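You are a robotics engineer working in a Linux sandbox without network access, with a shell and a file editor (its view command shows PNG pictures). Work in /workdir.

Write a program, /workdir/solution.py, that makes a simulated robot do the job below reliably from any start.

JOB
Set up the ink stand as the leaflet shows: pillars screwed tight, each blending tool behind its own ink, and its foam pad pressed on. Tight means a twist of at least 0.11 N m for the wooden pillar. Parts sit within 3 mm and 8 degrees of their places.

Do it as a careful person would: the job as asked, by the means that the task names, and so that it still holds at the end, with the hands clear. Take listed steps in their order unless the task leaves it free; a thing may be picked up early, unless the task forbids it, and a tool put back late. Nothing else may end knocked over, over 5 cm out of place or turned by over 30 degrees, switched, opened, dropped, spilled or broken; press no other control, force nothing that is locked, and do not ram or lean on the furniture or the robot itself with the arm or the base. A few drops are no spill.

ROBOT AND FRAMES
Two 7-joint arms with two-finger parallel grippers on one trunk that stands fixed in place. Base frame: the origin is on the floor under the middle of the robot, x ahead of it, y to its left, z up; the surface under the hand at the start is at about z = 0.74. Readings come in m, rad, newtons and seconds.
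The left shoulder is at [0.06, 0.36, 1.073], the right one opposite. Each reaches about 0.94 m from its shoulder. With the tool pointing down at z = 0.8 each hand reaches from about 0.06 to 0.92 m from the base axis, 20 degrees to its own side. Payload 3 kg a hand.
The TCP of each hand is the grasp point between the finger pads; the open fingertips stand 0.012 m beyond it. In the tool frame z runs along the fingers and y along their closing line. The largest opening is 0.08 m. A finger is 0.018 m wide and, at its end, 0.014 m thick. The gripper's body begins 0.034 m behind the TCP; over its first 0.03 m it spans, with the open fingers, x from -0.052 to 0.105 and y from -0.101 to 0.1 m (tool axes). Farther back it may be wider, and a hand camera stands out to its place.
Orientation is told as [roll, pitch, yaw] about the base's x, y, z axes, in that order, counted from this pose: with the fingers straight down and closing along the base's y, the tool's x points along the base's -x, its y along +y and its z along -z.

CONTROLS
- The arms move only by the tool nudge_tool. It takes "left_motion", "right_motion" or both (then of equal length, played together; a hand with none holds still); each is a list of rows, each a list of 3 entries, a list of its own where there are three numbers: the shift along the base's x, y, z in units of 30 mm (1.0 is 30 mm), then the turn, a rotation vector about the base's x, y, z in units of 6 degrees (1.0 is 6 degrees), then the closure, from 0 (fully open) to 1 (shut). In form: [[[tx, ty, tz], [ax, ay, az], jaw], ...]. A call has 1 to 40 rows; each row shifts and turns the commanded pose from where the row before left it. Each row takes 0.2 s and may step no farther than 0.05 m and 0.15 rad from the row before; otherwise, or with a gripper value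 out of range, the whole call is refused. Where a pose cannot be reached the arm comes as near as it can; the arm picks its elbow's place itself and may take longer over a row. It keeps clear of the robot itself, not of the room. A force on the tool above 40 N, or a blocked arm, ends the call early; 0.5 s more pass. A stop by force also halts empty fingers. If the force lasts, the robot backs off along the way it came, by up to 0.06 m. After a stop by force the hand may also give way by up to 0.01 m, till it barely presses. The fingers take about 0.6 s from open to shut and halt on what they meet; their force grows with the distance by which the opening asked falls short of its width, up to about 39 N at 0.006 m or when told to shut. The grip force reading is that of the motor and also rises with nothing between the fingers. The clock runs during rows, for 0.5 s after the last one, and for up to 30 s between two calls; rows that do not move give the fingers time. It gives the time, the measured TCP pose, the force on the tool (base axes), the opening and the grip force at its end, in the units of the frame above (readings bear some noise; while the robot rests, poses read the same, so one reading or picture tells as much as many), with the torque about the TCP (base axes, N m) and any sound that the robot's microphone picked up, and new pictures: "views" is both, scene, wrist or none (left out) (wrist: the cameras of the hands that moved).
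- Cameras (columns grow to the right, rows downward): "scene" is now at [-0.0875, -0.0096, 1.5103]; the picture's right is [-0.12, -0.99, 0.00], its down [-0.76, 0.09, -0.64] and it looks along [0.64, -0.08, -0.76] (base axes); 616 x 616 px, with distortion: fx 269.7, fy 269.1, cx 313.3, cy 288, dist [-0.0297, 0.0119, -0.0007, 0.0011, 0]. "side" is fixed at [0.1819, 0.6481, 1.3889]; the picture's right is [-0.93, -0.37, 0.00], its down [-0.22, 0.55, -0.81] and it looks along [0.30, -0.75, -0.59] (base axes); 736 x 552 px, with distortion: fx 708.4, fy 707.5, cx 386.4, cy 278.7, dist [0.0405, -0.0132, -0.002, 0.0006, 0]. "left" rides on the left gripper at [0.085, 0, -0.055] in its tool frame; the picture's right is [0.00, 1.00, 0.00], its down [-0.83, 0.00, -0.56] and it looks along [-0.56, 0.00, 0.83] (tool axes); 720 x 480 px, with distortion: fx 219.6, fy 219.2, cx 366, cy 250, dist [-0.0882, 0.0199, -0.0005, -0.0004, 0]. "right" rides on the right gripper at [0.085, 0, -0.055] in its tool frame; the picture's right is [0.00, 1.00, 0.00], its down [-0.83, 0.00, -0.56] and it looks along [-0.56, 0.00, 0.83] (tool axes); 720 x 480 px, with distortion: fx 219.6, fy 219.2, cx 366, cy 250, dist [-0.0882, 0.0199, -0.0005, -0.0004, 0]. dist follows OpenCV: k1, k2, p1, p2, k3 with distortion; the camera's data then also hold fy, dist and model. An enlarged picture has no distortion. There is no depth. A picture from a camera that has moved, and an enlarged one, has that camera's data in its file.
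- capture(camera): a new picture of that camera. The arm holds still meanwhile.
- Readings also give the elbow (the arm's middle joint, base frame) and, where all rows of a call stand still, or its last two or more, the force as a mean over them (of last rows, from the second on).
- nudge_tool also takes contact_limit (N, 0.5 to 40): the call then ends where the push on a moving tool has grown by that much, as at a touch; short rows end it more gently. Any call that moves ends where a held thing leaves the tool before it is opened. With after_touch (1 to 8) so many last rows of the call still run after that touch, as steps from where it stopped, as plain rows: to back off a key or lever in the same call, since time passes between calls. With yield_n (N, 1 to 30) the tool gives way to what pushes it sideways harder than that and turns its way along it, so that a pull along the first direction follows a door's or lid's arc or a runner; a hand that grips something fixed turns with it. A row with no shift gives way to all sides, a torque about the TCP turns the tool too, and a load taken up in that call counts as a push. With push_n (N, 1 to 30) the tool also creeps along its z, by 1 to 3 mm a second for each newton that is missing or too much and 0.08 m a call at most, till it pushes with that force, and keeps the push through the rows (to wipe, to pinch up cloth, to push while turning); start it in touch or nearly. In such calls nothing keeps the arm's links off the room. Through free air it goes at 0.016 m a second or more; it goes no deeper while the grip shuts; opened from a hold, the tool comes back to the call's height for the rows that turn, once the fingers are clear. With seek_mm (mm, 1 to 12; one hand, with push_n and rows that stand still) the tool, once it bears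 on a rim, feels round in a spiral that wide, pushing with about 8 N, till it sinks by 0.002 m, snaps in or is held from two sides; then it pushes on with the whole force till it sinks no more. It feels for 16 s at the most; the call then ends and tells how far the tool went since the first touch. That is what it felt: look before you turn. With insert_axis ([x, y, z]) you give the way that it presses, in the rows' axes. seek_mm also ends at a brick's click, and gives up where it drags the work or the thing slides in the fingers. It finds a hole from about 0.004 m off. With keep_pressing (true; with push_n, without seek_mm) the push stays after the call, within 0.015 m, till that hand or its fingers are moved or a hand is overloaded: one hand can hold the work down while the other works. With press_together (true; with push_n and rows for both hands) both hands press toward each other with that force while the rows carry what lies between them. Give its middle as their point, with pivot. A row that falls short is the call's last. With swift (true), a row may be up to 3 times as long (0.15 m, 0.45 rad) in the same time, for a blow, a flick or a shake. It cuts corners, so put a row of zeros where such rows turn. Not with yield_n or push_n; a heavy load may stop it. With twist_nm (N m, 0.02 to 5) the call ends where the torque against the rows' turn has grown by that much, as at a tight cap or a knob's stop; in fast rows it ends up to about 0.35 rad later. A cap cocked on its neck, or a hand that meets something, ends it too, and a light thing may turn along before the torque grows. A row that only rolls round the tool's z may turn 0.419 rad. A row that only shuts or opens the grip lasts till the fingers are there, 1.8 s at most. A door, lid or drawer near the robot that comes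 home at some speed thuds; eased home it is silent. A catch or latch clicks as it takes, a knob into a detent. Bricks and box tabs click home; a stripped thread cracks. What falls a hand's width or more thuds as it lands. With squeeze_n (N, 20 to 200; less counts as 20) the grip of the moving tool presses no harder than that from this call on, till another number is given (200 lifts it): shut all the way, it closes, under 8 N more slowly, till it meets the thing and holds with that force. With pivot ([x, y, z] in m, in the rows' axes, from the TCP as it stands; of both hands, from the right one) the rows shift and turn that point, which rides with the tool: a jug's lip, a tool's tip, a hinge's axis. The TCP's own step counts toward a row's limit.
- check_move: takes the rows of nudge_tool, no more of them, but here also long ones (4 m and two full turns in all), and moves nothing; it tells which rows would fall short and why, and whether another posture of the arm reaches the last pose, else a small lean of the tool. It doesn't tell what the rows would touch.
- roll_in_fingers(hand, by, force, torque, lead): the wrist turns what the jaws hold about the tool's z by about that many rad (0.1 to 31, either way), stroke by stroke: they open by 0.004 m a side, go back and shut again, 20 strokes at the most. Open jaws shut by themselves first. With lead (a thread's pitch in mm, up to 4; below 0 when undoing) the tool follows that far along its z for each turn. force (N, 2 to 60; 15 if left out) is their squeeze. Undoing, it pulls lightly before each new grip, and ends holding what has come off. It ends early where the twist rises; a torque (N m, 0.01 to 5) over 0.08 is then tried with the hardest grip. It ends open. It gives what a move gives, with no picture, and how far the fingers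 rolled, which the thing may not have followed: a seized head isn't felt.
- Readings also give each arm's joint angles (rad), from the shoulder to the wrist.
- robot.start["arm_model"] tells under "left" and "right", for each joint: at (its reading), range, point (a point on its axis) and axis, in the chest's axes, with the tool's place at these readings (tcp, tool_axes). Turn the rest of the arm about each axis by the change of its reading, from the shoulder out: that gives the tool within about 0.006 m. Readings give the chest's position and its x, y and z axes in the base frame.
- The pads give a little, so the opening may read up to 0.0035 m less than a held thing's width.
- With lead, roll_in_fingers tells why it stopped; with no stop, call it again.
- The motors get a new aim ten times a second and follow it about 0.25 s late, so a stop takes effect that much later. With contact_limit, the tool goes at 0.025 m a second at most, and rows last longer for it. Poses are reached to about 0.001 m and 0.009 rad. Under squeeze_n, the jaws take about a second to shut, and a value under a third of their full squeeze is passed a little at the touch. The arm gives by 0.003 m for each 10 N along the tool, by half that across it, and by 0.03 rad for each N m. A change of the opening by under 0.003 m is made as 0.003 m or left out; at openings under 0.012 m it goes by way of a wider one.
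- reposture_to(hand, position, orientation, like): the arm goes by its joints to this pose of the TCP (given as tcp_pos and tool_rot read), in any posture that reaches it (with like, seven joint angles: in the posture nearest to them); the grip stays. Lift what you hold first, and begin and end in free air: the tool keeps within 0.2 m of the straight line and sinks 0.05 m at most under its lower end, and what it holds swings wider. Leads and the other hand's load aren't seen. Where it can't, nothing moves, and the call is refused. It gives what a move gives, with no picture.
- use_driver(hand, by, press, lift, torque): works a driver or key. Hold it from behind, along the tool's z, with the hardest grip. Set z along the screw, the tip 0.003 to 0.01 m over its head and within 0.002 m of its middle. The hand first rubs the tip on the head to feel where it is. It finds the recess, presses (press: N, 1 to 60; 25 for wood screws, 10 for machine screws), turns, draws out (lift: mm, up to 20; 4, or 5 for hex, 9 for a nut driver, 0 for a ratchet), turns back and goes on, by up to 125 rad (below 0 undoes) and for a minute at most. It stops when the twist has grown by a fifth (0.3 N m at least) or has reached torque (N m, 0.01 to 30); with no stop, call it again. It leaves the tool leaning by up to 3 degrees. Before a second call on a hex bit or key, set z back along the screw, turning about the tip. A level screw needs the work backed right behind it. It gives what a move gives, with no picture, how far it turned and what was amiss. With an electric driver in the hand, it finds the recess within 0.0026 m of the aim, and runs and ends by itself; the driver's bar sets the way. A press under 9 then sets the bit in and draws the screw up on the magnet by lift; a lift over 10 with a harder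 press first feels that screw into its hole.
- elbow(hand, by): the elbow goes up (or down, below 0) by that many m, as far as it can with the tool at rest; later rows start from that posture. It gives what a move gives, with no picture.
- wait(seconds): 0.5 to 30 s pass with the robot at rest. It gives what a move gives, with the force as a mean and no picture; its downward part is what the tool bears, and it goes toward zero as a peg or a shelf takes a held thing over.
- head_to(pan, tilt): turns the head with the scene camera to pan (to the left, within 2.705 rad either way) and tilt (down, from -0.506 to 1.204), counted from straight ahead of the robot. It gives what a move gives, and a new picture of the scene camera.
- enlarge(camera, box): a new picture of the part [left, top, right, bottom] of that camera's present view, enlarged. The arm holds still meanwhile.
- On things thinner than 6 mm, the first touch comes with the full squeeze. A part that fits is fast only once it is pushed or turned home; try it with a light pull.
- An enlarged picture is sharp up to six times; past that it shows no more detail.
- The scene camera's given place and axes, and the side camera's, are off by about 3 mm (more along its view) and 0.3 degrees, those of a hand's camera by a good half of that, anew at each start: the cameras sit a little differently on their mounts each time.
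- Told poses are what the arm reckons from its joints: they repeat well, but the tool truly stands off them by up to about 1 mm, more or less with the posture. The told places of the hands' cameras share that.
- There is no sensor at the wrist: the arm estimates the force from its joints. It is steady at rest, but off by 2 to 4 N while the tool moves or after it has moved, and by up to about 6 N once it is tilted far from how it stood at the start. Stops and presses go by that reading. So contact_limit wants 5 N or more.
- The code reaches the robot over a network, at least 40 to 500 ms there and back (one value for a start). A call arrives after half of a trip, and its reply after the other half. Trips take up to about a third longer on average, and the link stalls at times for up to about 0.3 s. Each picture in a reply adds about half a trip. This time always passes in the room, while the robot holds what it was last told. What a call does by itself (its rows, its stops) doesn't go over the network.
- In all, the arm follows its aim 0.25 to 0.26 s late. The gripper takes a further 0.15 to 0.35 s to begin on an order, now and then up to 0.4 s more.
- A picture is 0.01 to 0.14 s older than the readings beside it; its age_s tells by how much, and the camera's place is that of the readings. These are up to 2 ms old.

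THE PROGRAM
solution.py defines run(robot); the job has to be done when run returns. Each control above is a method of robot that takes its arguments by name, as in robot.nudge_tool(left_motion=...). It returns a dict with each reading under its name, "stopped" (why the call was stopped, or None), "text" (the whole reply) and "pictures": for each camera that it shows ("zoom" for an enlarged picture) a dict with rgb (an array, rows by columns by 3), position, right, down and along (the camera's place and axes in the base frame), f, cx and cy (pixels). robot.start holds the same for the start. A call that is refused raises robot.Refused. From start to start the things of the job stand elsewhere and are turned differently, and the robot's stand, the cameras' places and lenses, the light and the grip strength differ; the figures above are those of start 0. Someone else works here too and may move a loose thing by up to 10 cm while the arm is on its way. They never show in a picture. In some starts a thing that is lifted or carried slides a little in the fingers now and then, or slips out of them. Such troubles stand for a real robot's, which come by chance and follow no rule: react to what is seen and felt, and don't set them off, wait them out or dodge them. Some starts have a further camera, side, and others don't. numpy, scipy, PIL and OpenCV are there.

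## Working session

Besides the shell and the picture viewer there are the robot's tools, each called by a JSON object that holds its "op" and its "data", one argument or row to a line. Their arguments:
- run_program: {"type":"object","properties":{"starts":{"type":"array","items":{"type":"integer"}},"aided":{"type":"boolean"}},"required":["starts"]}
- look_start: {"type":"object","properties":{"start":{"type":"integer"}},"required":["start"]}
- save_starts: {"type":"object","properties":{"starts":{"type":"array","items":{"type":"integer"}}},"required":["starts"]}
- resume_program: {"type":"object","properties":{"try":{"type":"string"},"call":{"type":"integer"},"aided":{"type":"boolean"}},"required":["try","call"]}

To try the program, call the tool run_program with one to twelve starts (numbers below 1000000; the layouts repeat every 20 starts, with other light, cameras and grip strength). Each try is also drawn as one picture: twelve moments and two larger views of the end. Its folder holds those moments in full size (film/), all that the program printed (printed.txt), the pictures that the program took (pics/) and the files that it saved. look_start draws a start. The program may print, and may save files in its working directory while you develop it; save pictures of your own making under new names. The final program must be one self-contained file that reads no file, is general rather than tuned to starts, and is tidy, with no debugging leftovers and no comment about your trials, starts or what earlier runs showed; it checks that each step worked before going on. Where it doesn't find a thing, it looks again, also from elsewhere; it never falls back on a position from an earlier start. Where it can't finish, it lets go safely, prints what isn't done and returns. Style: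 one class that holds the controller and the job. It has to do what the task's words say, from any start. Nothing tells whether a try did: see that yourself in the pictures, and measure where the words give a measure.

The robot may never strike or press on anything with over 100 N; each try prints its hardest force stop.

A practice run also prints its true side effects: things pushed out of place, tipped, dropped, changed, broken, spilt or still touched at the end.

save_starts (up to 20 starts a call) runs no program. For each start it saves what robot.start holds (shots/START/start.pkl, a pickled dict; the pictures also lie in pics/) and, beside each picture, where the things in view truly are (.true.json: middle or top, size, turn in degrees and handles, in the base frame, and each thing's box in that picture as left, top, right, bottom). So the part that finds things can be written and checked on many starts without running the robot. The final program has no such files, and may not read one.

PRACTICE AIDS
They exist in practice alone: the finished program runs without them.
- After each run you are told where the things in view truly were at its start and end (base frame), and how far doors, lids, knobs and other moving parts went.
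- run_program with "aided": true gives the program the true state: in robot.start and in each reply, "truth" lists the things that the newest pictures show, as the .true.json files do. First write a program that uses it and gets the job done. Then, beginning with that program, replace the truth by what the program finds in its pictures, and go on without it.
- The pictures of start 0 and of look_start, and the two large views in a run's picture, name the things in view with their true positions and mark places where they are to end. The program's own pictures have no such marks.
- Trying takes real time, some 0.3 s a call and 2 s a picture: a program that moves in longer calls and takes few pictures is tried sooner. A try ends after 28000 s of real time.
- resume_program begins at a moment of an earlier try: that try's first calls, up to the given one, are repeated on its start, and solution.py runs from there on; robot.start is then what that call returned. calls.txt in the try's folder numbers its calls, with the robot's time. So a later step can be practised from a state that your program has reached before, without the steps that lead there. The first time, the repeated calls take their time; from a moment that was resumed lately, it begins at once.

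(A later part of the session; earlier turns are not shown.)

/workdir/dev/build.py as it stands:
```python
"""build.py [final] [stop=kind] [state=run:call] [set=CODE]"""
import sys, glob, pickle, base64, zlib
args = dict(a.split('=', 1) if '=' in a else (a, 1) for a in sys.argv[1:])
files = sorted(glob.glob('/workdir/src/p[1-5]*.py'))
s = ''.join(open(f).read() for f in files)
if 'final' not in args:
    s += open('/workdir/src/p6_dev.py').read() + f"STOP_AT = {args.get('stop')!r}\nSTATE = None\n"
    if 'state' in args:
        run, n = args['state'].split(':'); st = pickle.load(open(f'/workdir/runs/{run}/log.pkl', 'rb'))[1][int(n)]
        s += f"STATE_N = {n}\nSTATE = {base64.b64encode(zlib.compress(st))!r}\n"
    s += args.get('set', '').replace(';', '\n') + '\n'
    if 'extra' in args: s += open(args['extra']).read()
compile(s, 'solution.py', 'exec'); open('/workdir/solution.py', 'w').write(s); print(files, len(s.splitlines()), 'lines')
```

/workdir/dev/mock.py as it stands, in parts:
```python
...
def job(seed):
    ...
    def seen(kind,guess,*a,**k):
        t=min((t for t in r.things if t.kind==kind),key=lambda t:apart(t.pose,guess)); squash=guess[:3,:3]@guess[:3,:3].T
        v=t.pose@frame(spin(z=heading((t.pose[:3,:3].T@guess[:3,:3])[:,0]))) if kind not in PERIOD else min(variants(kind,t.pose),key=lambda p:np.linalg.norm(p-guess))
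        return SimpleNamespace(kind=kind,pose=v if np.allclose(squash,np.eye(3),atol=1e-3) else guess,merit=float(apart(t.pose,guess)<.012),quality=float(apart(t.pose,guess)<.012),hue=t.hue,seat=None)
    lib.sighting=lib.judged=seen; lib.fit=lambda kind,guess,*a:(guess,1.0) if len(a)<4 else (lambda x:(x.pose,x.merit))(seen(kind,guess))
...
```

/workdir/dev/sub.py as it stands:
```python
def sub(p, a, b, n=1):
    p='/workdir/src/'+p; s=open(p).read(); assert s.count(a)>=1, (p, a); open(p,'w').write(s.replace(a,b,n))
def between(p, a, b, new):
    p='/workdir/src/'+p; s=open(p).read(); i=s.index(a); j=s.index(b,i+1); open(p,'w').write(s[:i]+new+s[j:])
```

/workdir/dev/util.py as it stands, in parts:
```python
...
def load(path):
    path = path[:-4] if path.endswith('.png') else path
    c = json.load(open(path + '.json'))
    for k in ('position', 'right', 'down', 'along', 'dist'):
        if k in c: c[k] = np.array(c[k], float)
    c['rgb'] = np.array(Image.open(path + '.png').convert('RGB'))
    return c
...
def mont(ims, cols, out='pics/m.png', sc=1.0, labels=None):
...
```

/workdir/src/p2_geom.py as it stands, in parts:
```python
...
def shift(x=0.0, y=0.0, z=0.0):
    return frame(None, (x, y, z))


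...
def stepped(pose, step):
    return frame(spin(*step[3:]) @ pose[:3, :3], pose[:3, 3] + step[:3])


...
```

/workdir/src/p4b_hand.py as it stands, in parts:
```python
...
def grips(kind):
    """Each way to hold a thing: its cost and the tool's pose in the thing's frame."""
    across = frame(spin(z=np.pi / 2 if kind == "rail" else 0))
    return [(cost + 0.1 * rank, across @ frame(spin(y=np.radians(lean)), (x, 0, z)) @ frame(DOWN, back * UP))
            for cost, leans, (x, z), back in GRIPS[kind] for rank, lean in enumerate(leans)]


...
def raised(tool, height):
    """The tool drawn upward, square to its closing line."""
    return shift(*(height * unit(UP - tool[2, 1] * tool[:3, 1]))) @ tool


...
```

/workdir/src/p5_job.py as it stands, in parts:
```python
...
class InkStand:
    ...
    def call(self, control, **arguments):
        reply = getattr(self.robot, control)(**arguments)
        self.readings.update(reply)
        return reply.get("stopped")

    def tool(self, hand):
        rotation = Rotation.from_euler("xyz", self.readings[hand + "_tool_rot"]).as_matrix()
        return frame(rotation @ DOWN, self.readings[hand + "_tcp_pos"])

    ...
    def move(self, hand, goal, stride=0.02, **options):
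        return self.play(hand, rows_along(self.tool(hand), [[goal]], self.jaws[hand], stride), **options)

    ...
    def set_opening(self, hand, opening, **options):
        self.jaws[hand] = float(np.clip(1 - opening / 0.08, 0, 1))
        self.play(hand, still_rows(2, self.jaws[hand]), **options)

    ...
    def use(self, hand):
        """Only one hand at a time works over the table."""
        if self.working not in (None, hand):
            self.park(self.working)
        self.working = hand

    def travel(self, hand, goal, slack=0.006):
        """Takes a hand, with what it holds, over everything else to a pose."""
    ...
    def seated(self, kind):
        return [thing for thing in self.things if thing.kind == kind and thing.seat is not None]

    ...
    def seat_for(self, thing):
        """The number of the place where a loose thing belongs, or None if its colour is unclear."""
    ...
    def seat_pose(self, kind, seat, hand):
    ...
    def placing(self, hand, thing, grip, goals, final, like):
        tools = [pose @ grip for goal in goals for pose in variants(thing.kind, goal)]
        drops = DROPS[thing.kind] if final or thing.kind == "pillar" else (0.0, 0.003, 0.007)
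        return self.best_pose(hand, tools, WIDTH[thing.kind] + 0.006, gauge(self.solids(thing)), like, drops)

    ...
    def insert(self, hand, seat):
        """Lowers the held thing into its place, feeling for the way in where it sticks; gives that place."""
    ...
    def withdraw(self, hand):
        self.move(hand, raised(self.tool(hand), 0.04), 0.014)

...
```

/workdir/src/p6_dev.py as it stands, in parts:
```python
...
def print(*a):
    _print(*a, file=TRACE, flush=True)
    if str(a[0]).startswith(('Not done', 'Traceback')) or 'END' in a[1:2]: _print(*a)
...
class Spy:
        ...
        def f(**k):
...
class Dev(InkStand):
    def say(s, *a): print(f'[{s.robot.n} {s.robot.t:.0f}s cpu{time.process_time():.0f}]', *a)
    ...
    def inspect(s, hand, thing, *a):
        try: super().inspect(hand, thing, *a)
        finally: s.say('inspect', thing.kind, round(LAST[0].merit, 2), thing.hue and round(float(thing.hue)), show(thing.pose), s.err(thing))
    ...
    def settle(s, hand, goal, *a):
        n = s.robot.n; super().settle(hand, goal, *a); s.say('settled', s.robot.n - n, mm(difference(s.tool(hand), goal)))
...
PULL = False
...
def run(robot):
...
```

{"op": "run_program", "data": {
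  "starts": [11,12,13,14,15,17,18,19],
  "aided": true
}}

```text
start 11: the program ran to its end; ended at 1011 s after 510 calls; force stops 0; side effects: none; picture: runs/016_start11/film.png
truly, at the start (base frame, m): five hole rail middle [0.655, -0.03, 0.764], turned -90.0 degrees; brown ink cube middle [0.431, 0.071, 0.76], turned -19.0 degrees; brown blending tool middle [0.59, 0.225, 0.793], turned -90.0 degrees; brown foam pad middle [0.505, 0.24, 0.755], turned -90.0 degrees; blue ink cube middle [0.428, 0.006, 0.76], turned 112.0 degrees; blue blending tool middle [0.65, 0.2, 0.793], turned -90.0 degrees; blue foam pad middle [0.423, 0.284, 0.755], turned 65.0 degrees; green ink cube middle [0.406, -0.146, 0.76], turned -71.0 degrees; green blending tool middle [0.65, 0.25, 0.793], turned -90.0 degrees; green foam pad middle [0.488, 0.293, 0.755], turned 17.0 degrees; red ink cube middle [0.584, -0.389, 0.76], turned 29.0 degrees; red blending tool middle [0.59, 0.275, 0.793], turned -90.0 degrees; red foam pad middle [0.438, 0.195, 0.755], turned -102.0 degrees; yellow ink cube middle [0.559, -0.255, 0.76], turned -179.0 degrees; yellow blending tool middle [0.65, 0.3, 0.793], turned -90.0 degrees; yellow foam pad middle [0.505, 0.18, 0.755], turned -90.0 degrees
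truly, at the end (base frame, m): five hole rail middle [0.555, -0.031, 0.838], turned -90.0 degrees; brown ink cube middle [0.493, 0.058, 0.771], turned 0.0 degrees; brown blending tool middle [0.556, 0.056, 0.824], turned -92.0 degrees; brown foam pad middle [0.555, 0.056, 0.863], turned -137.0 degrees; blue ink cube middle [0.493, 0.014, 0.771], turned 90.0 degrees; blue blending tool middle [0.556, 0.012, 0.824], turned -90.0 degrees; blue foam pad middle [0.556, 0.012, 0.863], turned 65.0 degrees; green ink cube middle [0.493, -0.029, 0.771], turned -90.0 degrees; green blending tool middle [0.556, -0.032, 0.824], turned -90.0 degrees; green foam pad middle [0.556, -0.032, 0.863], turned 18.0 degrees; red ink cube middle [0.493, -0.074, 0.771], turned 0.0 degrees; red blending tool middle [0.556, -0.076, 0.824], turned -96.0 degrees; red foam pad middle [0.556, -0.076, 0.863], turned -108.0 degrees; yellow ink cube middle [0.493, -0.119, 0.771], turned 90.0 degrees; yellow blending tool middle [0.554, -0.12, 0.824], turned -84.0 degrees; yellow foam pad middle [0.554, -0.12, 0.863], turned -145.0 degrees
[468 943s cpu80] END []
[469 943s cpu80] END true errors {'rail': [1.0], 'cube': [0.0, 0.0, 1.0, 0.0, 1.0], 'tool': [2.3, 2.1, 1.1, 2.1, 2.1], 'pad': [2.1, 2.3, 1.1, 1.1, 2.3]}
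[510 1011s cpu80] END tools lifted by [4, 0, 4, 0, 0]

start 12: the program ran to its end; ended at 893 s after 517 calls; force stops 0; side effects: none; picture: runs/016_start12/film.png
truly, at the start (base frame, m): five hole rail middle [0.655, -0.08, 0.764], turned -90.0 degrees; brown ink cube middle [0.399, -0.116, 0.76], turned 155.0 degrees; brown blending tool middle [0.59, 0.175, 0.793], turned -90.0 degrees; brown foam pad middle [0.492, 0.188, 0.755], turned -15.0 degrees; blue ink cube middle [0.632, -0.335, 0.76], turned 137.0 degrees; blue blending tool middle [0.65, 0.15, 0.793], turned -90.0 degrees; blue foam pad middle [0.435, 0.22, 0.755], turned -90.0 degrees; green ink cube middle [0.713, -0.325, 0.755], turned 72.0 degrees; green blending tool middle [0.65, 0.2, 0.793], turned -90.0 degrees; green foam pad middle [0.505, 0.25, 0.755], turned -90.0 degrees; red ink cube middle [0.548, -0.392, 0.76], turned 75.0 degrees; red blending tool middle [0.59, 0.225, 0.793], turned -90.0 degrees; red foam pad middle [0.435, 0.16, 0.755], turned -90.0 degrees; yellow ink cube middle [0.386, -0.306, 0.756], turned 0.0 degrees; yellow blending tool middle [0.65, 0.25, 0.793], turned -90.0 degrees; yellow foam pad middle [0.505, 0.13, 0.755], turned -90.0 degrees
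truly, at the end (base frame, m): five hole rail middle [0.555, -0.08, 0.838], turned -90.0 degrees; brown ink cube middle [0.493, 0.008, 0.771], turned 90.0 degrees; brown blending tool middle [0.556, 0.008, 0.824], turned -96.0 degrees; brown foam pad middle [0.557, 0.008, 0.863], turned -54.0 degrees; blue ink cube middle [0.493, -0.036, 0.771], turned 89.0 degrees; blue blending tool middle [0.556, -0.036, 0.824], turned -91.0 degrees; blue foam pad middle [0.556, -0.034, 0.863], turned -91.0 degrees; green ink cube middle [0.494, -0.08, 0.771], turned 90.0 degrees; green blending tool middle [0.555, -0.08, 0.824], turned -94.0 degrees; green foam pad middle [0.556, -0.08, 0.863], turned -109.0 degrees; red ink cube middle [0.493, -0.124, 0.771], turned 90.0 degrees; red blending tool middle [0.555, -0.124, 0.824], turned -91.0 degrees; red foam pad middle [0.555, -0.123, 0.863], turned -91.0 degrees; yellow ink cube middle [0.494, -0.169, 0.771], turned 180.0 degrees; yellow blending tool middle [0.554, -0.168, 0.824], turned -99.0 degrees; yellow foam pad middle [0.555, -0.168, 0.863], turned -144.0 degrees
[475 838s cpu80] END []
[476 838s cpu80] END true errors {'rail': [0.0], 'cube': [0.0, 0.0, 1.0, 0.0, 1.4], 'tool': [0.5, 1.1, 0.5, 1.1, 1.1], 'pad': [0.5, 1.1, 1.1, 1.1, 0.5]}
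[517 894s cpu80] END tools lifted by [3, 3, 4, 5, 5]

start 13: the program ran to its end; ended at 1132 s after 609 calls; force stops 0; side effects: none; picture: runs/016_start13/film.png
truly, at the start (base frame, m): five hole rail middle [0.555, -0.03, 0.764], turned -90.0 degrees; brown ink cube middle [0.302, -0.23, 0.76], turned -100.0 degrees; brown blending tool middle [0.49, 0.225, 0.793], turned -90.0 degrees; brown foam pad middle [0.405, 0.24, 0.755], turned -90.0 degrees; blue ink cube middle [0.49, -0.255, 0.76], turned -153.0 degrees; blue blending tool middle [0.55, 0.2, 0.793], turned -90.0 degrees; blue foam pad middle [0.335, 0.27, 0.755], turned -90.0 degrees; green ink cube middle [0.299, -0.346, 0.76], turned 85.0 degrees; green blending tool middle [0.55, 0.25, 0.793], turned -90.0 degrees; green foam pad middle [0.405, 0.3, 0.755], turned -90.0 degrees; red ink cube middle [0.488, -0.381, 0.76], turned 145.0 degrees; red blending tool middle [0.49, 0.275, 0.793], turned -90.0 degrees; red foam pad middle [0.335, 0.21, 0.755], turned -90.0 degrees; yellow ink cube middle [0.434, -0.267, 0.76], turned -93.0 degrees; yellow blending tool middle [0.55, 0.3, 0.793], turned -90.0 degrees; yellow foam pad middle [0.405, 0.18, 0.755], turned -90.0 degrees
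truly, at the end (base frame, m): five hole rail middle [0.456, -0.031, 0.838], turned -90.0 degrees; brown ink cube middle [0.394, 0.057, 0.771], turned 90.0 degrees; brown blending tool middle [0.456, 0.057, 0.824], turned -85.0 degrees; brown foam pad middle [0.455, 0.057, 0.863], turned -100.0 degrees; blue ink cube middle [0.393, 0.014, 0.771], turned 90.0 degrees; blue blending tool middle [0.456, 0.014, 0.824], turned -90.0 degrees; blue foam pad middle [0.456, 0.014, 0.863], turned -90.0 degrees; green ink cube middle [0.393, -0.031, 0.771], turned -90.0 degrees; green blending tool middle [0.455, -0.03, 0.824], turned -80.0 degrees; green foam pad middle [0.454, -0.029, 0.863], turned -138.0 degrees; red ink cube middle [0.393, -0.074, 0.771], turned 89.0 degrees; red blending tool middle [0.455, -0.075, 0.824], turned -90.0 degrees; red foam pad middle [0.454, -0.073, 0.863], turned -141.0 degrees; yellow ink cube middle [0.393, -0.119, 0.771], turned 180.0 degrees; yellow blending tool middle [0.456, -0.118, 0.824], turned -90.0 degrees; yellow foam pad middle [0.457, -0.118, 0.863], turned -95.0 degrees
[575 1084s cpu116] END []
[576 1084s cpu116] END true errors {'rail': [1.0], 'cube': [1.4, 0.0, 1.0, 0.0, 1.0], 'tool': [1.1, 0.5, 2.3, 1.1, 0.5], 'pad': [1.1, 1.1, 2.1, 2.3, 1.1]}
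Traceback (most recent call last):
  File "solution.py", line 1661, in run
    if spy.truth: report(d)
                  ~~~~~~^^^
  File "solution.py", line 1645, in report
    d.jaws[hand] = 1 - .04 / .08; d.travel(hand, raised(place, .02)); d.move(hand, shift(z=.001) @ place)
                                  ~~~~~~~~^^^^^^^^^^^^^^^^^^^^^^^^^^
  File "solution.py", line 976, in travel
    raise Setback(stopped or f"the {hand} arm falls short")
<run_path>.Setback: the left arm falls short

start 14: the program ran to its end; ended at 1131 s after 535 calls; force stops 0; side effects: none; picture: runs/016_start14/film.png
truly, at the start (base frame, m): five hole rail middle [0.705, 0.07, 0.764], turned -90.0 degrees; brown ink cube middle [0.461, -0.234, 0.76], turned 79.0 degrees; brown blending tool middle [0.64, 0.325, 0.793], turned -90.0 degrees; brown foam pad middle [0.555, 0.34, 0.755], turned -90.0 degrees; blue ink cube middle [0.476, -0.043, 0.76], turned -176.0 degrees; blue blending tool middle [0.7, 0.3, 0.793], turned -90.0 degrees; blue foam pad middle [0.485, 0.37, 0.755], turned -90.0 degrees; green ink cube middle [0.431, -0.292, 0.756], turned 58.0 degrees; green blending tool middle [0.7, 0.35, 0.793], turned -90.0 degrees; green foam pad middle [0.536, 0.389, 0.755], turned -96.0 degrees; red ink cube middle [0.637, -0.116, 0.76], turned 176.0 degrees; red blending tool middle [0.64, 0.375, 0.793], turned -90.0 degrees; red foam pad middle [0.465, 0.3, 0.755], turned -89.0 degrees; yellow ink cube middle [0.702, -0.29, 0.76], turned -44.0 degrees; yellow blending tool middle [0.7, 0.4, 0.793], turned -90.0 degrees; yellow foam pad middle [0.555, 0.28, 0.755], turned -90.0 degrees
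truly, at the end (base frame, m): five hole rail middle [0.606, 0.07, 0.838], turned -90.0 degrees; brown ink cube middle [0.544, 0.158, 0.771], turned 90.0 degrees; brown blending tool middle [0.607, 0.158, 0.824], turned -91.0 degrees; brown foam pad middle [0.606, 0.158, 0.863], turned -137.0 degrees; blue ink cube middle [0.544, 0.114, 0.771], turned -180.0 degrees; blue blending tool middle [0.607, 0.113, 0.824], turned -92.0 degrees; blue foam pad middle [0.607, 0.113, 0.863], turned -92.0 degrees; green ink cube middle [0.543, 0.069, 0.771], turned -89.0 degrees; green blending tool middle [0.607, 0.07, 0.824], turned -90.0 degrees; green foam pad middle [0.608, 0.071, 0.863], turned -105.0 degrees; red ink cube middle [0.544, 0.026, 0.771], turned 90.0 degrees; red blending tool middle [0.605, 0.026, 0.824], turned -92.0 degrees; red foam pad middle [0.605, 0.026, 0.863], turned -91.0 degrees; yellow ink cube middle [0.544, -0.018, 0.771], turned -90.0 degrees; yellow blending tool middle [0.605, -0.019, 0.824], turned -91.0 degrees; yellow foam pad middle [0.604, -0.02, 0.863], turned -135.0 degrees
[493 1062s cpu91] END []
[494 1062s cpu91] END true errors {'rail': [1.0], 'cube': [1.0, 1.4, 1.0, 1.4, 1.0], 'tool': [1.5, 2.3, 2.1, 2.3, 2.1], 'pad': [1.1, 1.5, 1.5, 2.1, 1.5]}
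[535 1131s cpu91] END tools lifted by [4, 3, 4, 5, 0]

start 15: the program ran to its end; ended at 617 s after 201 calls; force stops 0; side effects: none; picture: runs/016_start15/film.png
truly, at the start (base frame, m): five hole rail middle [0.555, 0.02, 0.764], turned -90.0 degrees; brown ink cube middle [0.462, -0.348, 0.76], turned 34.0 degrees; brown blending tool middle [0.49, 0.275, 0.793], turned -90.0 degrees; brown foam pad middle [0.405, 0.29, 0.755], turned -90.0 degrees; blue ink cube middle [0.3, -0.328, 0.76], turned -169.0 degrees; blue blending tool middle [0.55, 0.25, 0.793], turned -90.0 degrees; blue foam pad middle [0.344, 0.313, 0.755], turned -9.0 degrees; green ink cube middle [0.498, -0.182, 0.76], turned -22.0 degrees; green blending tool middle [0.55, 0.3, 0.793], turned -90.0 degrees; green foam pad middle [0.405, 0.35, 0.755], turned -90.0 degrees; red ink cube middle [0.315, -0.102, 0.76], turned -131.0 degrees; red blending tool middle [0.49, 0.325, 0.793], turned -90.0 degrees; red foam pad middle [0.335, 0.26, 0.755], turned -90.0 degrees; yellow ink cube middle [0.41, -0.33, 0.76], turned 94.0 degrees; yellow blending tool middle [0.55, 0.35, 0.793], turned -90.0 degrees; yellow foam pad middle [0.424, 0.211, 0.755], turned 127.0 degrees
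truly, at the end (base frame, m): five hole rail middle [0.555, 0.02, 0.764], turned -90.0 degrees; brown ink cube middle [0.462, -0.348, 0.76], turned 34.0 degrees; brown blending tool middle [0.49, 0.275, 0.793], turned -90.0 degrees; brown foam pad middle [0.405, 0.29, 0.755], turned -90.0 degrees; blue ink cube middle [0.3, -0.328, 0.76], turned -169.0 degrees; blue blending tool middle [0.55, 0.25, 0.793], turned -90.0 degrees; blue foam pad middle [0.344, 0.313, 0.755], turned -9.0 degrees; green ink cube middle [0.498, -0.182, 0.76], turned -22.0 degrees; green blending tool middle [0.55, 0.3, 0.793], turned -90.0 degrees; green foam pad middle [0.405, 0.35, 0.755], turned -90.0 degrees; red ink cube middle [0.315, -0.102, 0.76], turned -131.0 degrees; red blending tool middle [0.49, 0.325, 0.793], turned -90.0 degrees; red foam pad middle [0.335, 0.26, 0.755], turned -90.0 degrees; yellow ink cube middle [0.41, -0.33, 0.76], turned 94.0 degrees; yellow blending tool middle [0.55, 0.35, 0.793], turned -90.0 degrees; yellow foam pad middle [0.424, 0.211, 0.755], turned 127.0 degrees
Not done: 1 of 2 pillars are not in place.
Not done: 1 of 1 rails are not in place.
Not done: 5 of 5 cubes are not in place.
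Not done: 5 of 5 tools are not in place.
Not done: 5 of 5 pads are not in place.
[200 616s cpu541] END ['pillar', 'rail', 'cube', 'tool', 'pad']
[201 616s cpu541] END true errors {'rail': [124.4], 'cube': [461.3, 403.0, 227.9, 110.9, 262.8], 'tool': [173.3, 211.1, 297.2, 352.1, 429.7], 'pad': [217.2, 293.0, 350.7, 326.5, 300.6]}
[201 616s cpu541] END tools lifted by []

start 17: the program ran to its end; ended at 1130 s after 534 calls; force stops 0; side effects: none; picture: runs/016_start17/film.png
truly, at the start (base frame, m): five hole rail middle [0.705, -0.03, 0.764], turned -90.0 degrees; brown ink cube middle [0.432, -0.001, 0.756], turned 28.0 degrees; brown blending tool middle [0.64, 0.225, 0.793], turned -90.0 degrees; brown foam pad middle [0.555, 0.24, 0.755], turned -90.0 degrees; blue ink cube middle [0.646, -0.388, 0.76], turned -102.0 degrees; blue blending tool middle [0.7, 0.2, 0.793], turned -90.0 degrees; blue foam pad middle [0.485, 0.27, 0.755], turned -90.0 degrees; green ink cube middle [0.435, -0.247, 0.756], turned 0.0 degrees; green blending tool middle [0.7, 0.25, 0.793], turned -90.0 degrees; green foam pad middle [0.555, 0.3, 0.755], turned -90.0 degrees; red ink cube middle [0.513, -0.385, 0.76], turned -40.0 degrees; red blending tool middle [0.64, 0.275, 0.793], turned -90.0 degrees; red foam pad middle [0.485, 0.21, 0.755], turned -90.0 degrees; yellow ink cube middle [0.612, -0.258, 0.76], turned -60.0 degrees; yellow blending tool middle [0.7, 0.3, 0.793], turned -90.0 degrees; yellow foam pad middle [0.555, 0.18, 0.755], turned -90.0 degrees
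truly, at the end (base frame, m): five hole rail middle [0.605, -0.031, 0.838], turned -90.0 degrees; brown ink cube middle [0.543, 0.058, 0.771], turned 0.0 degrees; brown blending tool middle [0.605, 0.057, 0.824], turned -90.0 degrees; brown foam pad middle [0.607, 0.058, 0.863], turned -132.0 degrees; blue ink cube middle [0.544, 0.015, 0.771], turned -90.0 degrees; blue blending tool middle [0.606, 0.014, 0.824], turned -87.0 degrees; blue foam pad middle [0.606, 0.014, 0.863], turned -87.0 degrees; green ink cube middle [0.543, -0.03, 0.771], turned 180.0 degrees; green blending tool middle [0.606, -0.031, 0.824], turned -86.0 degrees; green foam pad middle [0.605, -0.03, 0.863], turned -105.0 degrees; red ink cube middle [0.543, -0.074, 0.771], turned -90.0 degrees; red blending tool middle [0.606, -0.076, 0.824], turned -90.0 degrees; red foam pad middle [0.607, -0.077, 0.863], turned -90.0 degrees; yellow ink cube middle [0.543, -0.118, 0.771], turned -90.0 degrees; yellow blending tool middle [0.606, -0.12, 0.824], turned -98.0 degrees; yellow foam pad middle [0.606, -0.119, 0.863], turned -143.0 degrees
[492 1059s cpu136] END []
[493 1059s cpu136] END true errors {'rail': [0.0], 'cube': [0.0, 1.4, 0.0, 0.0, 0.0], 'tool': [1.1, 1.1, 1.1, 1.1, 1.1], 'pad': [2.3, 1.1, 1.1, 2.3, 1.5]}
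[534 1130s cpu136] END tools lifted by [4, 5, 5, 4, 4]

start 18: the program ran to its end; ended at 1158 s after 588 calls; force stops 0; side effects: none; picture: runs/016_start18/film.png
truly, at the start (base frame, m): five hole rail middle [0.555, -0.08, 0.764], turned -90.0 degrees; brown ink cube middle [0.339, -0.265, 0.76], turned 109.0 degrees; brown blending tool middle [0.49, 0.175, 0.793], turned -90.0 degrees; brown foam pad middle [0.405, 0.19, 0.755], turned -90.0 degrees; blue ink cube middle [0.302, -0.329, 0.76], turned 82.0 degrees; blue blending tool middle [0.55, 0.15, 0.793], turned -90.0 degrees; blue foam pad middle [0.335, 0.22, 0.755], turned -90.0 degrees; green ink cube middle [0.457, -0.461, 0.756], turned -30.0 degrees; green blending tool middle [0.55, 0.2, 0.793], turned -90.0 degrees; green foam pad middle [0.405, 0.25, 0.755], turned -90.0 degrees; red ink cube middle [0.467, -0.283, 0.76], turned 135.0 degrees; red blending tool middle [0.49, 0.225, 0.793], turned -90.0 degrees; red foam pad middle [0.335, 0.16, 0.755], turned -90.0 degrees; yellow ink cube middle [0.299, -0.199, 0.76], turned -58.0 degrees; yellow blending tool middle [0.55, 0.25, 0.793], turned -90.0 degrees; yellow foam pad middle [0.405, 0.13, 0.755], turned -90.0 degrees
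truly, at the end (base frame, m): five hole rail middle [0.455, -0.081, 0.838], turned -90.0 degrees; brown ink cube middle [0.393, 0.007, 0.771], turned 0.0 degrees; brown blending tool middle [0.455, 0.008, 0.824], turned -89.0 degrees; brown foam pad middle [0.455, 0.009, 0.863], turned -136.0 degrees; blue ink cube middle [0.394, -0.036, 0.771], turned -90.0 degrees; blue blending tool middle [0.454, -0.037, 0.824], turned -90.0 degrees; blue foam pad middle [0.454, -0.037, 0.863], turned -90.0 degrees; green ink cube middle [0.394, -0.08, 0.771], turned -90.0 degrees; green blending tool middle [0.455, -0.081, 0.824], turned -91.0 degrees; green foam pad middle [0.456, -0.08, 0.863], turned -108.0 degrees; red ink cube middle [0.393, -0.123, 0.771], turned 90.0 degrees; red blending tool middle [0.455, -0.126, 0.824], turned -90.0 degrees; red foam pad middle [0.455, -0.125, 0.863], turned -90.0 degrees; yellow ink cube middle [0.393, -0.167, 0.771], turned -180.0 degrees; yellow blending tool middle [0.455, -0.17, 0.824], turned -84.0 degrees; yellow foam pad middle [0.456, -0.169, 0.863], turned -144.0 degrees
[546 1092s cpu173] END []
[547 1092s cpu173] END true errors {'rail': [1.0], 'cube': [1.0, 1.0, 1.0, 1.0, 1.0], 'tool': [1.1, 1.5, 1.5, 2.3, 1.5], 'pad': [0.5, 1.5, 0.5, 1.5, 1.1]}
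[588 1158s cpu174] END tools lifted by [5, 0, 4, 5, 4]

start 19: the program ran to its end; ended at 1073 s after 417 calls; force stops 2, the hardest at 49 N; side effects: none; picture: runs/016_start19/film.png
truly, at the start (base frame, m): five hole rail middle [0.555, -0.03, 0.764], turned -90.0 degrees; brown ink cube middle [0.469, -0.41, 0.756], turned 90.0 degrees; brown blending tool middle [0.49, 0.225, 0.793], turned -90.0 degrees; brown foam pad middle [0.417, 0.258, 0.755], turned 44.0 degrees; blue ink cube middle [0.305, -0.408, 0.758], turned 144.0 degrees; blue blending tool middle [0.55, 0.2, 0.793], turned -90.0 degrees; blue foam pad middle [0.335, 0.27, 0.755], turned -90.0 degrees; green ink cube middle [0.446, -0.337, 0.76], turned 88.0 degrees; green blending tool middle [0.55, 0.25, 0.793], turned -90.0 degrees; green foam pad middle [0.419, 0.318, 0.755], turned 83.0 degrees; red ink cube middle [0.318, -0.169, 0.76], turned 58.0 degrees; red blending tool middle [0.49, 0.275, 0.793], turned -90.0 degrees; red foam pad middle [0.335, 0.21, 0.755], turned -90.0 degrees; yellow ink cube middle [0.469, -0.282, 0.76], turned -98.0 degrees; yellow blending tool middle [0.55, 0.3, 0.793], turned -90.0 degrees; yellow foam pad middle [0.415, 0.17, 0.755], turned 26.0 degrees
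truly, at the end (base frame, m): five hole rail middle [0.456, -0.03, 0.838], turned -90.0 degrees; brown ink cube middle [0.394, 0.058, 0.771], turned 180.0 degrees; brown blending tool middle [0.49, 0.225, 0.793], turned -90.0 degrees; brown foam pad middle [0.417, 0.258, 0.755], turned 44.0 degrees; blue ink cube middle [0.305, -0.409, 0.757], turned 145.0 degrees; blue blending tool middle [0.55, 0.2, 0.793], turned -90.0 degrees; blue foam pad middle [0.335, 0.27, 0.755], turned -90.0 degrees; green ink cube middle [0.393, -0.03, 0.771], turned 0.0 degrees; green blending tool middle [0.55, 0.25, 0.793], turned -90.0 degrees; green foam pad middle [0.419, 0.318, 0.755], turned 83.0 degrees; red ink cube middle [0.393, -0.075, 0.771], turned 90.0 degrees; red blending tool middle [0.49, 0.275, 0.793], turned -90.0 degrees; red foam pad middle [0.335, 0.21, 0.755], turned -90.0 degrees; yellow ink cube middle [0.393, -0.118, 0.771], turned -90.0 degrees; yellow blending tool middle [0.55, 0.3, 0.793], turned -90.0 degrees; yellow foam pad middle [0.415, 0.17, 0.755], turned 26.0 degrees
Not done: 1 of 5 cubes are not in place.
Not done: 5 of 5 tools are not in place.
Not done: 5 of 5 pads are not in place.
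[416 1073s cpu1253] END ['cube', 'tool', 'pad']
[417 1073s cpu1253] END true errors {'rail': [1.0], 'cube': [1.0, 532.3, 0.0, 1.0, 0.0], 'tool': [173.3, 211.1, 297.2, 352.1, 429.7], 'pad': [230.2, 302.5, 366.0, 326.5, 310.0]}
[417 1073s cpu1253] END tools lifted by []
```

```bash
cd /workdir; sed -i 's/merit=float(apart(t.pose,guess)<.012),/merit=float(apart(t.pose,guess)<.012),quality=float(apart(t.pose,guess)<.012),/' dev/mock.py
python - <<'E'
import sys,glob; sys.path.insert(0,'/workdir/dev')
from util import *
fs=sorted(glob.glob('runs/016_start11/pics/*_left.png'),key=lambda f:int(f.split('/')[-1].split('_')[0]))[-5:]
print(fs)
mont([np.array(Image.open(f).convert('RGB'))[200:370,281:451] for f in fs],5,sc=1.6)
import pickle
log=pickle.load(open('runs/016_start11/log.pkl','rb'))[0]; T=log[max(log)]['truth']
for k,t in T.items():
    if 'tool' in k or 'pad' in k: print(k,t['centre'],t['yaw'])
E
grep "pushed" runs/016_start11/trace.txt | tail -5
```

```text
['runs/016_start11/pics/510_left.png', 'runs/016_start11/pics/518_left.png', 'runs/016_start11/pics/526_left.png', 'runs/016_start11/pics/534_left.png', 'runs/016_start11/pics/543_left.png']
brown blending tool [0.556, 0.056, 0.824] -91.0
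brown foam pad [0.555, 0.056, 0.863] -136.0
blue blending tool [0.555, 0.012, 0.824] -90.0
blue foam pad [0.554, 0.012, 0.863] 65.0
green blending tool [0.555, -0.031, 0.824] -90.0
green foam pad [0.555, -0.031, 0.863] 18.0
red blending tool [0.555, -0.076, 0.824] -90.0
red foam pad [0.555, -0.075, 0.863] -103.0
yellow blending tool [0.555, -0.12, 0.824] -90.0
yellow foam pad [0.554, -0.12, 0.863] -150.0
  [350] pushed [0.5557, -0.0314, 0.8805] [-0.9, 3.2, 19.0] [-1.78, 3.86, 17.42]
  [378] pushed [0.5567, 0.0557, 0.8806] [-3.1, 4.0, 18.7] [-3.64, 4.36, 17.62]
  [404] pushed [0.5561, 0.0125, 0.8807] [-1.6, 4.3, 18.5] [-2.16, 4.74, 17.61]
  [431] pushed [0.5568, -0.0758, 0.8807] [-1.6, 3.3, 18.4] [-3.1, 4.58, 17.16]
  [460] pushed [0.5554, -0.1202, 0.8806] [-1.3, 5.8, 20.1] [-1.86, 5.17, 17.47]
```

View /workdir/pics/m.png

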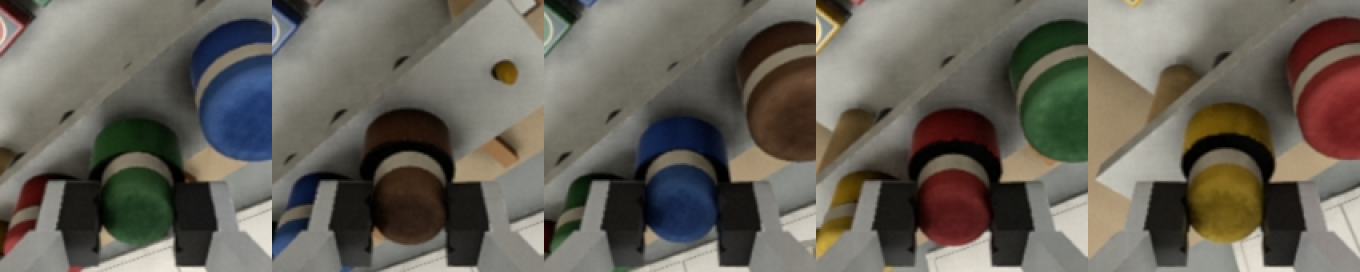

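```bash
cd /workdir && cat > dev/x_pull.py <<'E'
def test(d):
    spy = d.robot; T = spy.truth; hand = 'left'; d.call('wait', seconds=.5); spy.capture(camera='scene')
    for t in d.things:
        if t.kind == 'pad' and t.seat is None: t.seat = d.seat_for(t); t.pose = d.seat_pose('pad', t.seat, hand)
    gentle_pull(d)
Dev.run = test
E
PYTHONPATH=dev python - <<'E'
from sub import *
between('p6_dev.py','    if PULL:','def run(robot):','''    if PULL: gentle_pull(d)
def gentle_pull(d):
    out = []; spy = d.robot; T = spy.truth; hand = 'left'
    for thing in d.seated('pad'):
        name = d.order[thing.seat]; get = lambda: np.array([[T[name + k]['yaw'], 1000 * T[name + k]['centre'][2]] for k in (' foam pad', ' blending tool')])
        d.jaws[hand] = 1 - .04 / .08
        for k in range(2):
            _, place = d.placing(hand, thing, grips('pad')[0][1], [thing.pose], False, d.tool(hand)); place = shift(z=.0015) @ place
            if not k: d.travel(hand, raised(place, .03), 1); d.inspect(hand, thing)
        a = get(); d.move(hand, place, contact_limit=10); d.settle(hand, place)
        d.set_opening(hand, .026); d.move(hand, stepped(place, np.r_[0, 0, .005, 0, 0, .26])); spy.capture(camera=hand)
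        b = (get() - a).round().astype(int); out.append(f'{name} turn {b[:,0]} lift {b[:,1]}')
        d.move(hand, shift(z=.0005) @ place); d.set_opening(hand, .04); d.withdraw(hand)
    d.use(None); d.say('END', '; '.join(out))
''')
E
grep ADVANCE runs/016_start11/trace.txt | tail -1; python dev/build.py state=016_start11:$(grep ADVANCE runs/016_start11/trace.txt | tail -1 | sed 's/.\([0-9]*\).*/\1/') extra=dev/x_pull.py
```

```text
[434 886s cpu76] ADVANCE pad
['/workdir/src/p1_head.py', '/workdir/src/p2_geom.py', '/workdir/src/p3_vision.py', '/workdir/src/p4_find.py', '/workdir/src/p4b_hand.py', '/workdir/src/p5_job.py'] 1678 lines
```

{"op": "resume_program", "data": {
  "try": "016_start11",
  "call": 468,
  "aided": true
}}

```text
start 11: the program ran to its end; ended at 1041 s after 67 calls; force stops 0; side effects: none; picture: runs/017_start11/film.png
truly, at the start (base frame, m): five hole rail middle [0.655, -0.03, 0.764], turned -90.0 degrees; brown ink cube middle [0.431, 0.071, 0.76], turned -19.0 degrees; brown blending tool middle [0.59, 0.225, 0.793], turned -90.0 degrees; brown foam pad middle [0.505, 0.24, 0.755], turned -90.0 degrees; blue ink cube middle [0.428, 0.006, 0.76], turned 112.0 degrees; blue blending tool middle [0.65, 0.2, 0.793], turned -90.0 degrees; blue foam pad middle [0.423, 0.284, 0.755], turned 65.0 degrees; green ink cube middle [0.406, -0.146, 0.76], turned -71.0 degrees; green blending tool middle [0.65, 0.25, 0.793], turned -90.0 degrees; green foam pad middle [0.488, 0.293, 0.755], turned 17.0 degrees; red ink cube middle [0.584, -0.389, 0.76], turned 29.0 degrees; red blending tool middle [0.59, 0.275, 0.793], turned -90.0 degrees; red foam pad middle [0.438, 0.195, 0.755], turned -102.0 degrees; yellow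 ink cube middle [0.559, -0.255, 0.76], turned -179.0 degrees; yellow blending tool middle [0.65, 0.3, 0.793], turned -90.0 degrees; yellow foam pad middle [0.505, 0.18, 0.755], turned -90.0 degrees
truly, at the end (base frame, m): five hole rail middle [0.555, -0.031, 0.838], turned -90.0 degrees; brown ink cube middle [0.493, 0.058, 0.771], turned 0.0 degrees; brown blending tool middle [0.555, 0.056, 0.824], turned -92.0 degrees; brown foam pad middle [0.554, 0.056, 0.863], turned -136.0 degrees; blue ink cube middle [0.493, 0.014, 0.771], turned 90.0 degrees; blue blending tool middle [0.555, 0.012, 0.824], turned -90.0 degrees; blue foam pad middle [0.555, 0.012, 0.863], turned 65.0 degrees; green ink cube middle [0.493, -0.029, 0.771], turned -90.0 degrees; green blending tool middle [0.556, -0.032, 0.824], turned -90.0 degrees; green foam pad middle [0.556, -0.031, 0.863], turned 18.0 degrees; red ink cube middle [0.493, -0.074, 0.771], turned 0.0 degrees; red blending tool middle [0.554, -0.075, 0.824], turned -90.0 degrees; red foam pad middle [0.554, -0.075, 0.863], turned -103.0 degrees; yellow ink cube middle [0.493, -0.119, 0.771], turned 90.0 degrees; yellow blending tool middle [0.556, -0.119, 0.824], turned -90.0 degrees; yellow foam pad middle [0.555, -0.119, 0.863], turned -150.0 degrees
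[500 1041s cpu4] END green turn [14 15] lift [4 4]; brown turn [15 14] lift [4 4]; blue turn [15 15] lift [5 5]; red turn [15 15] lift [5 5]; yellow turn [15 15] lift [4 4]
[500 1041s cpu4] END []
[501 1041s cpu4] END true errors {'rail': [1.4], 'cube': [0.5, 0.5, 0.8, 0.5, 1.4], 'tool': [2.3, 2.3, 2.5, 1.7, 1.6], 'pad': [2.6, 2.3, 1.6, 1.7, 1.3]}
```

```bash
cd /workdir; ls; ls runs 2>/dev/null | tail -30; wc -l src/*
```

```text
data
dev
pics
runs
shots
solution.py
src
start0
008_start3
009_start3
010_start3
011_start0
011_start16
011_start5
011_start8
012_start0
012_start16
012_start5
012_start8
013_start8
014_start1
014_start10
014_start2
014_start3
014_start4
014_start6
014_start7
014_start9
015_start7
016_start11
016_start12
016_start13
016_start14
016_start15
016_start17
016_start18
016_start19
017_start11
  118 src/p1_head.py
  120 src/p2_geom.py
  198 src/p3_vision.py
  274 src/p4_find.py
  154 src/p4b_hand.py
  687 src/p5_job.py
  116 src/p6_dev.py
 1667 total
```

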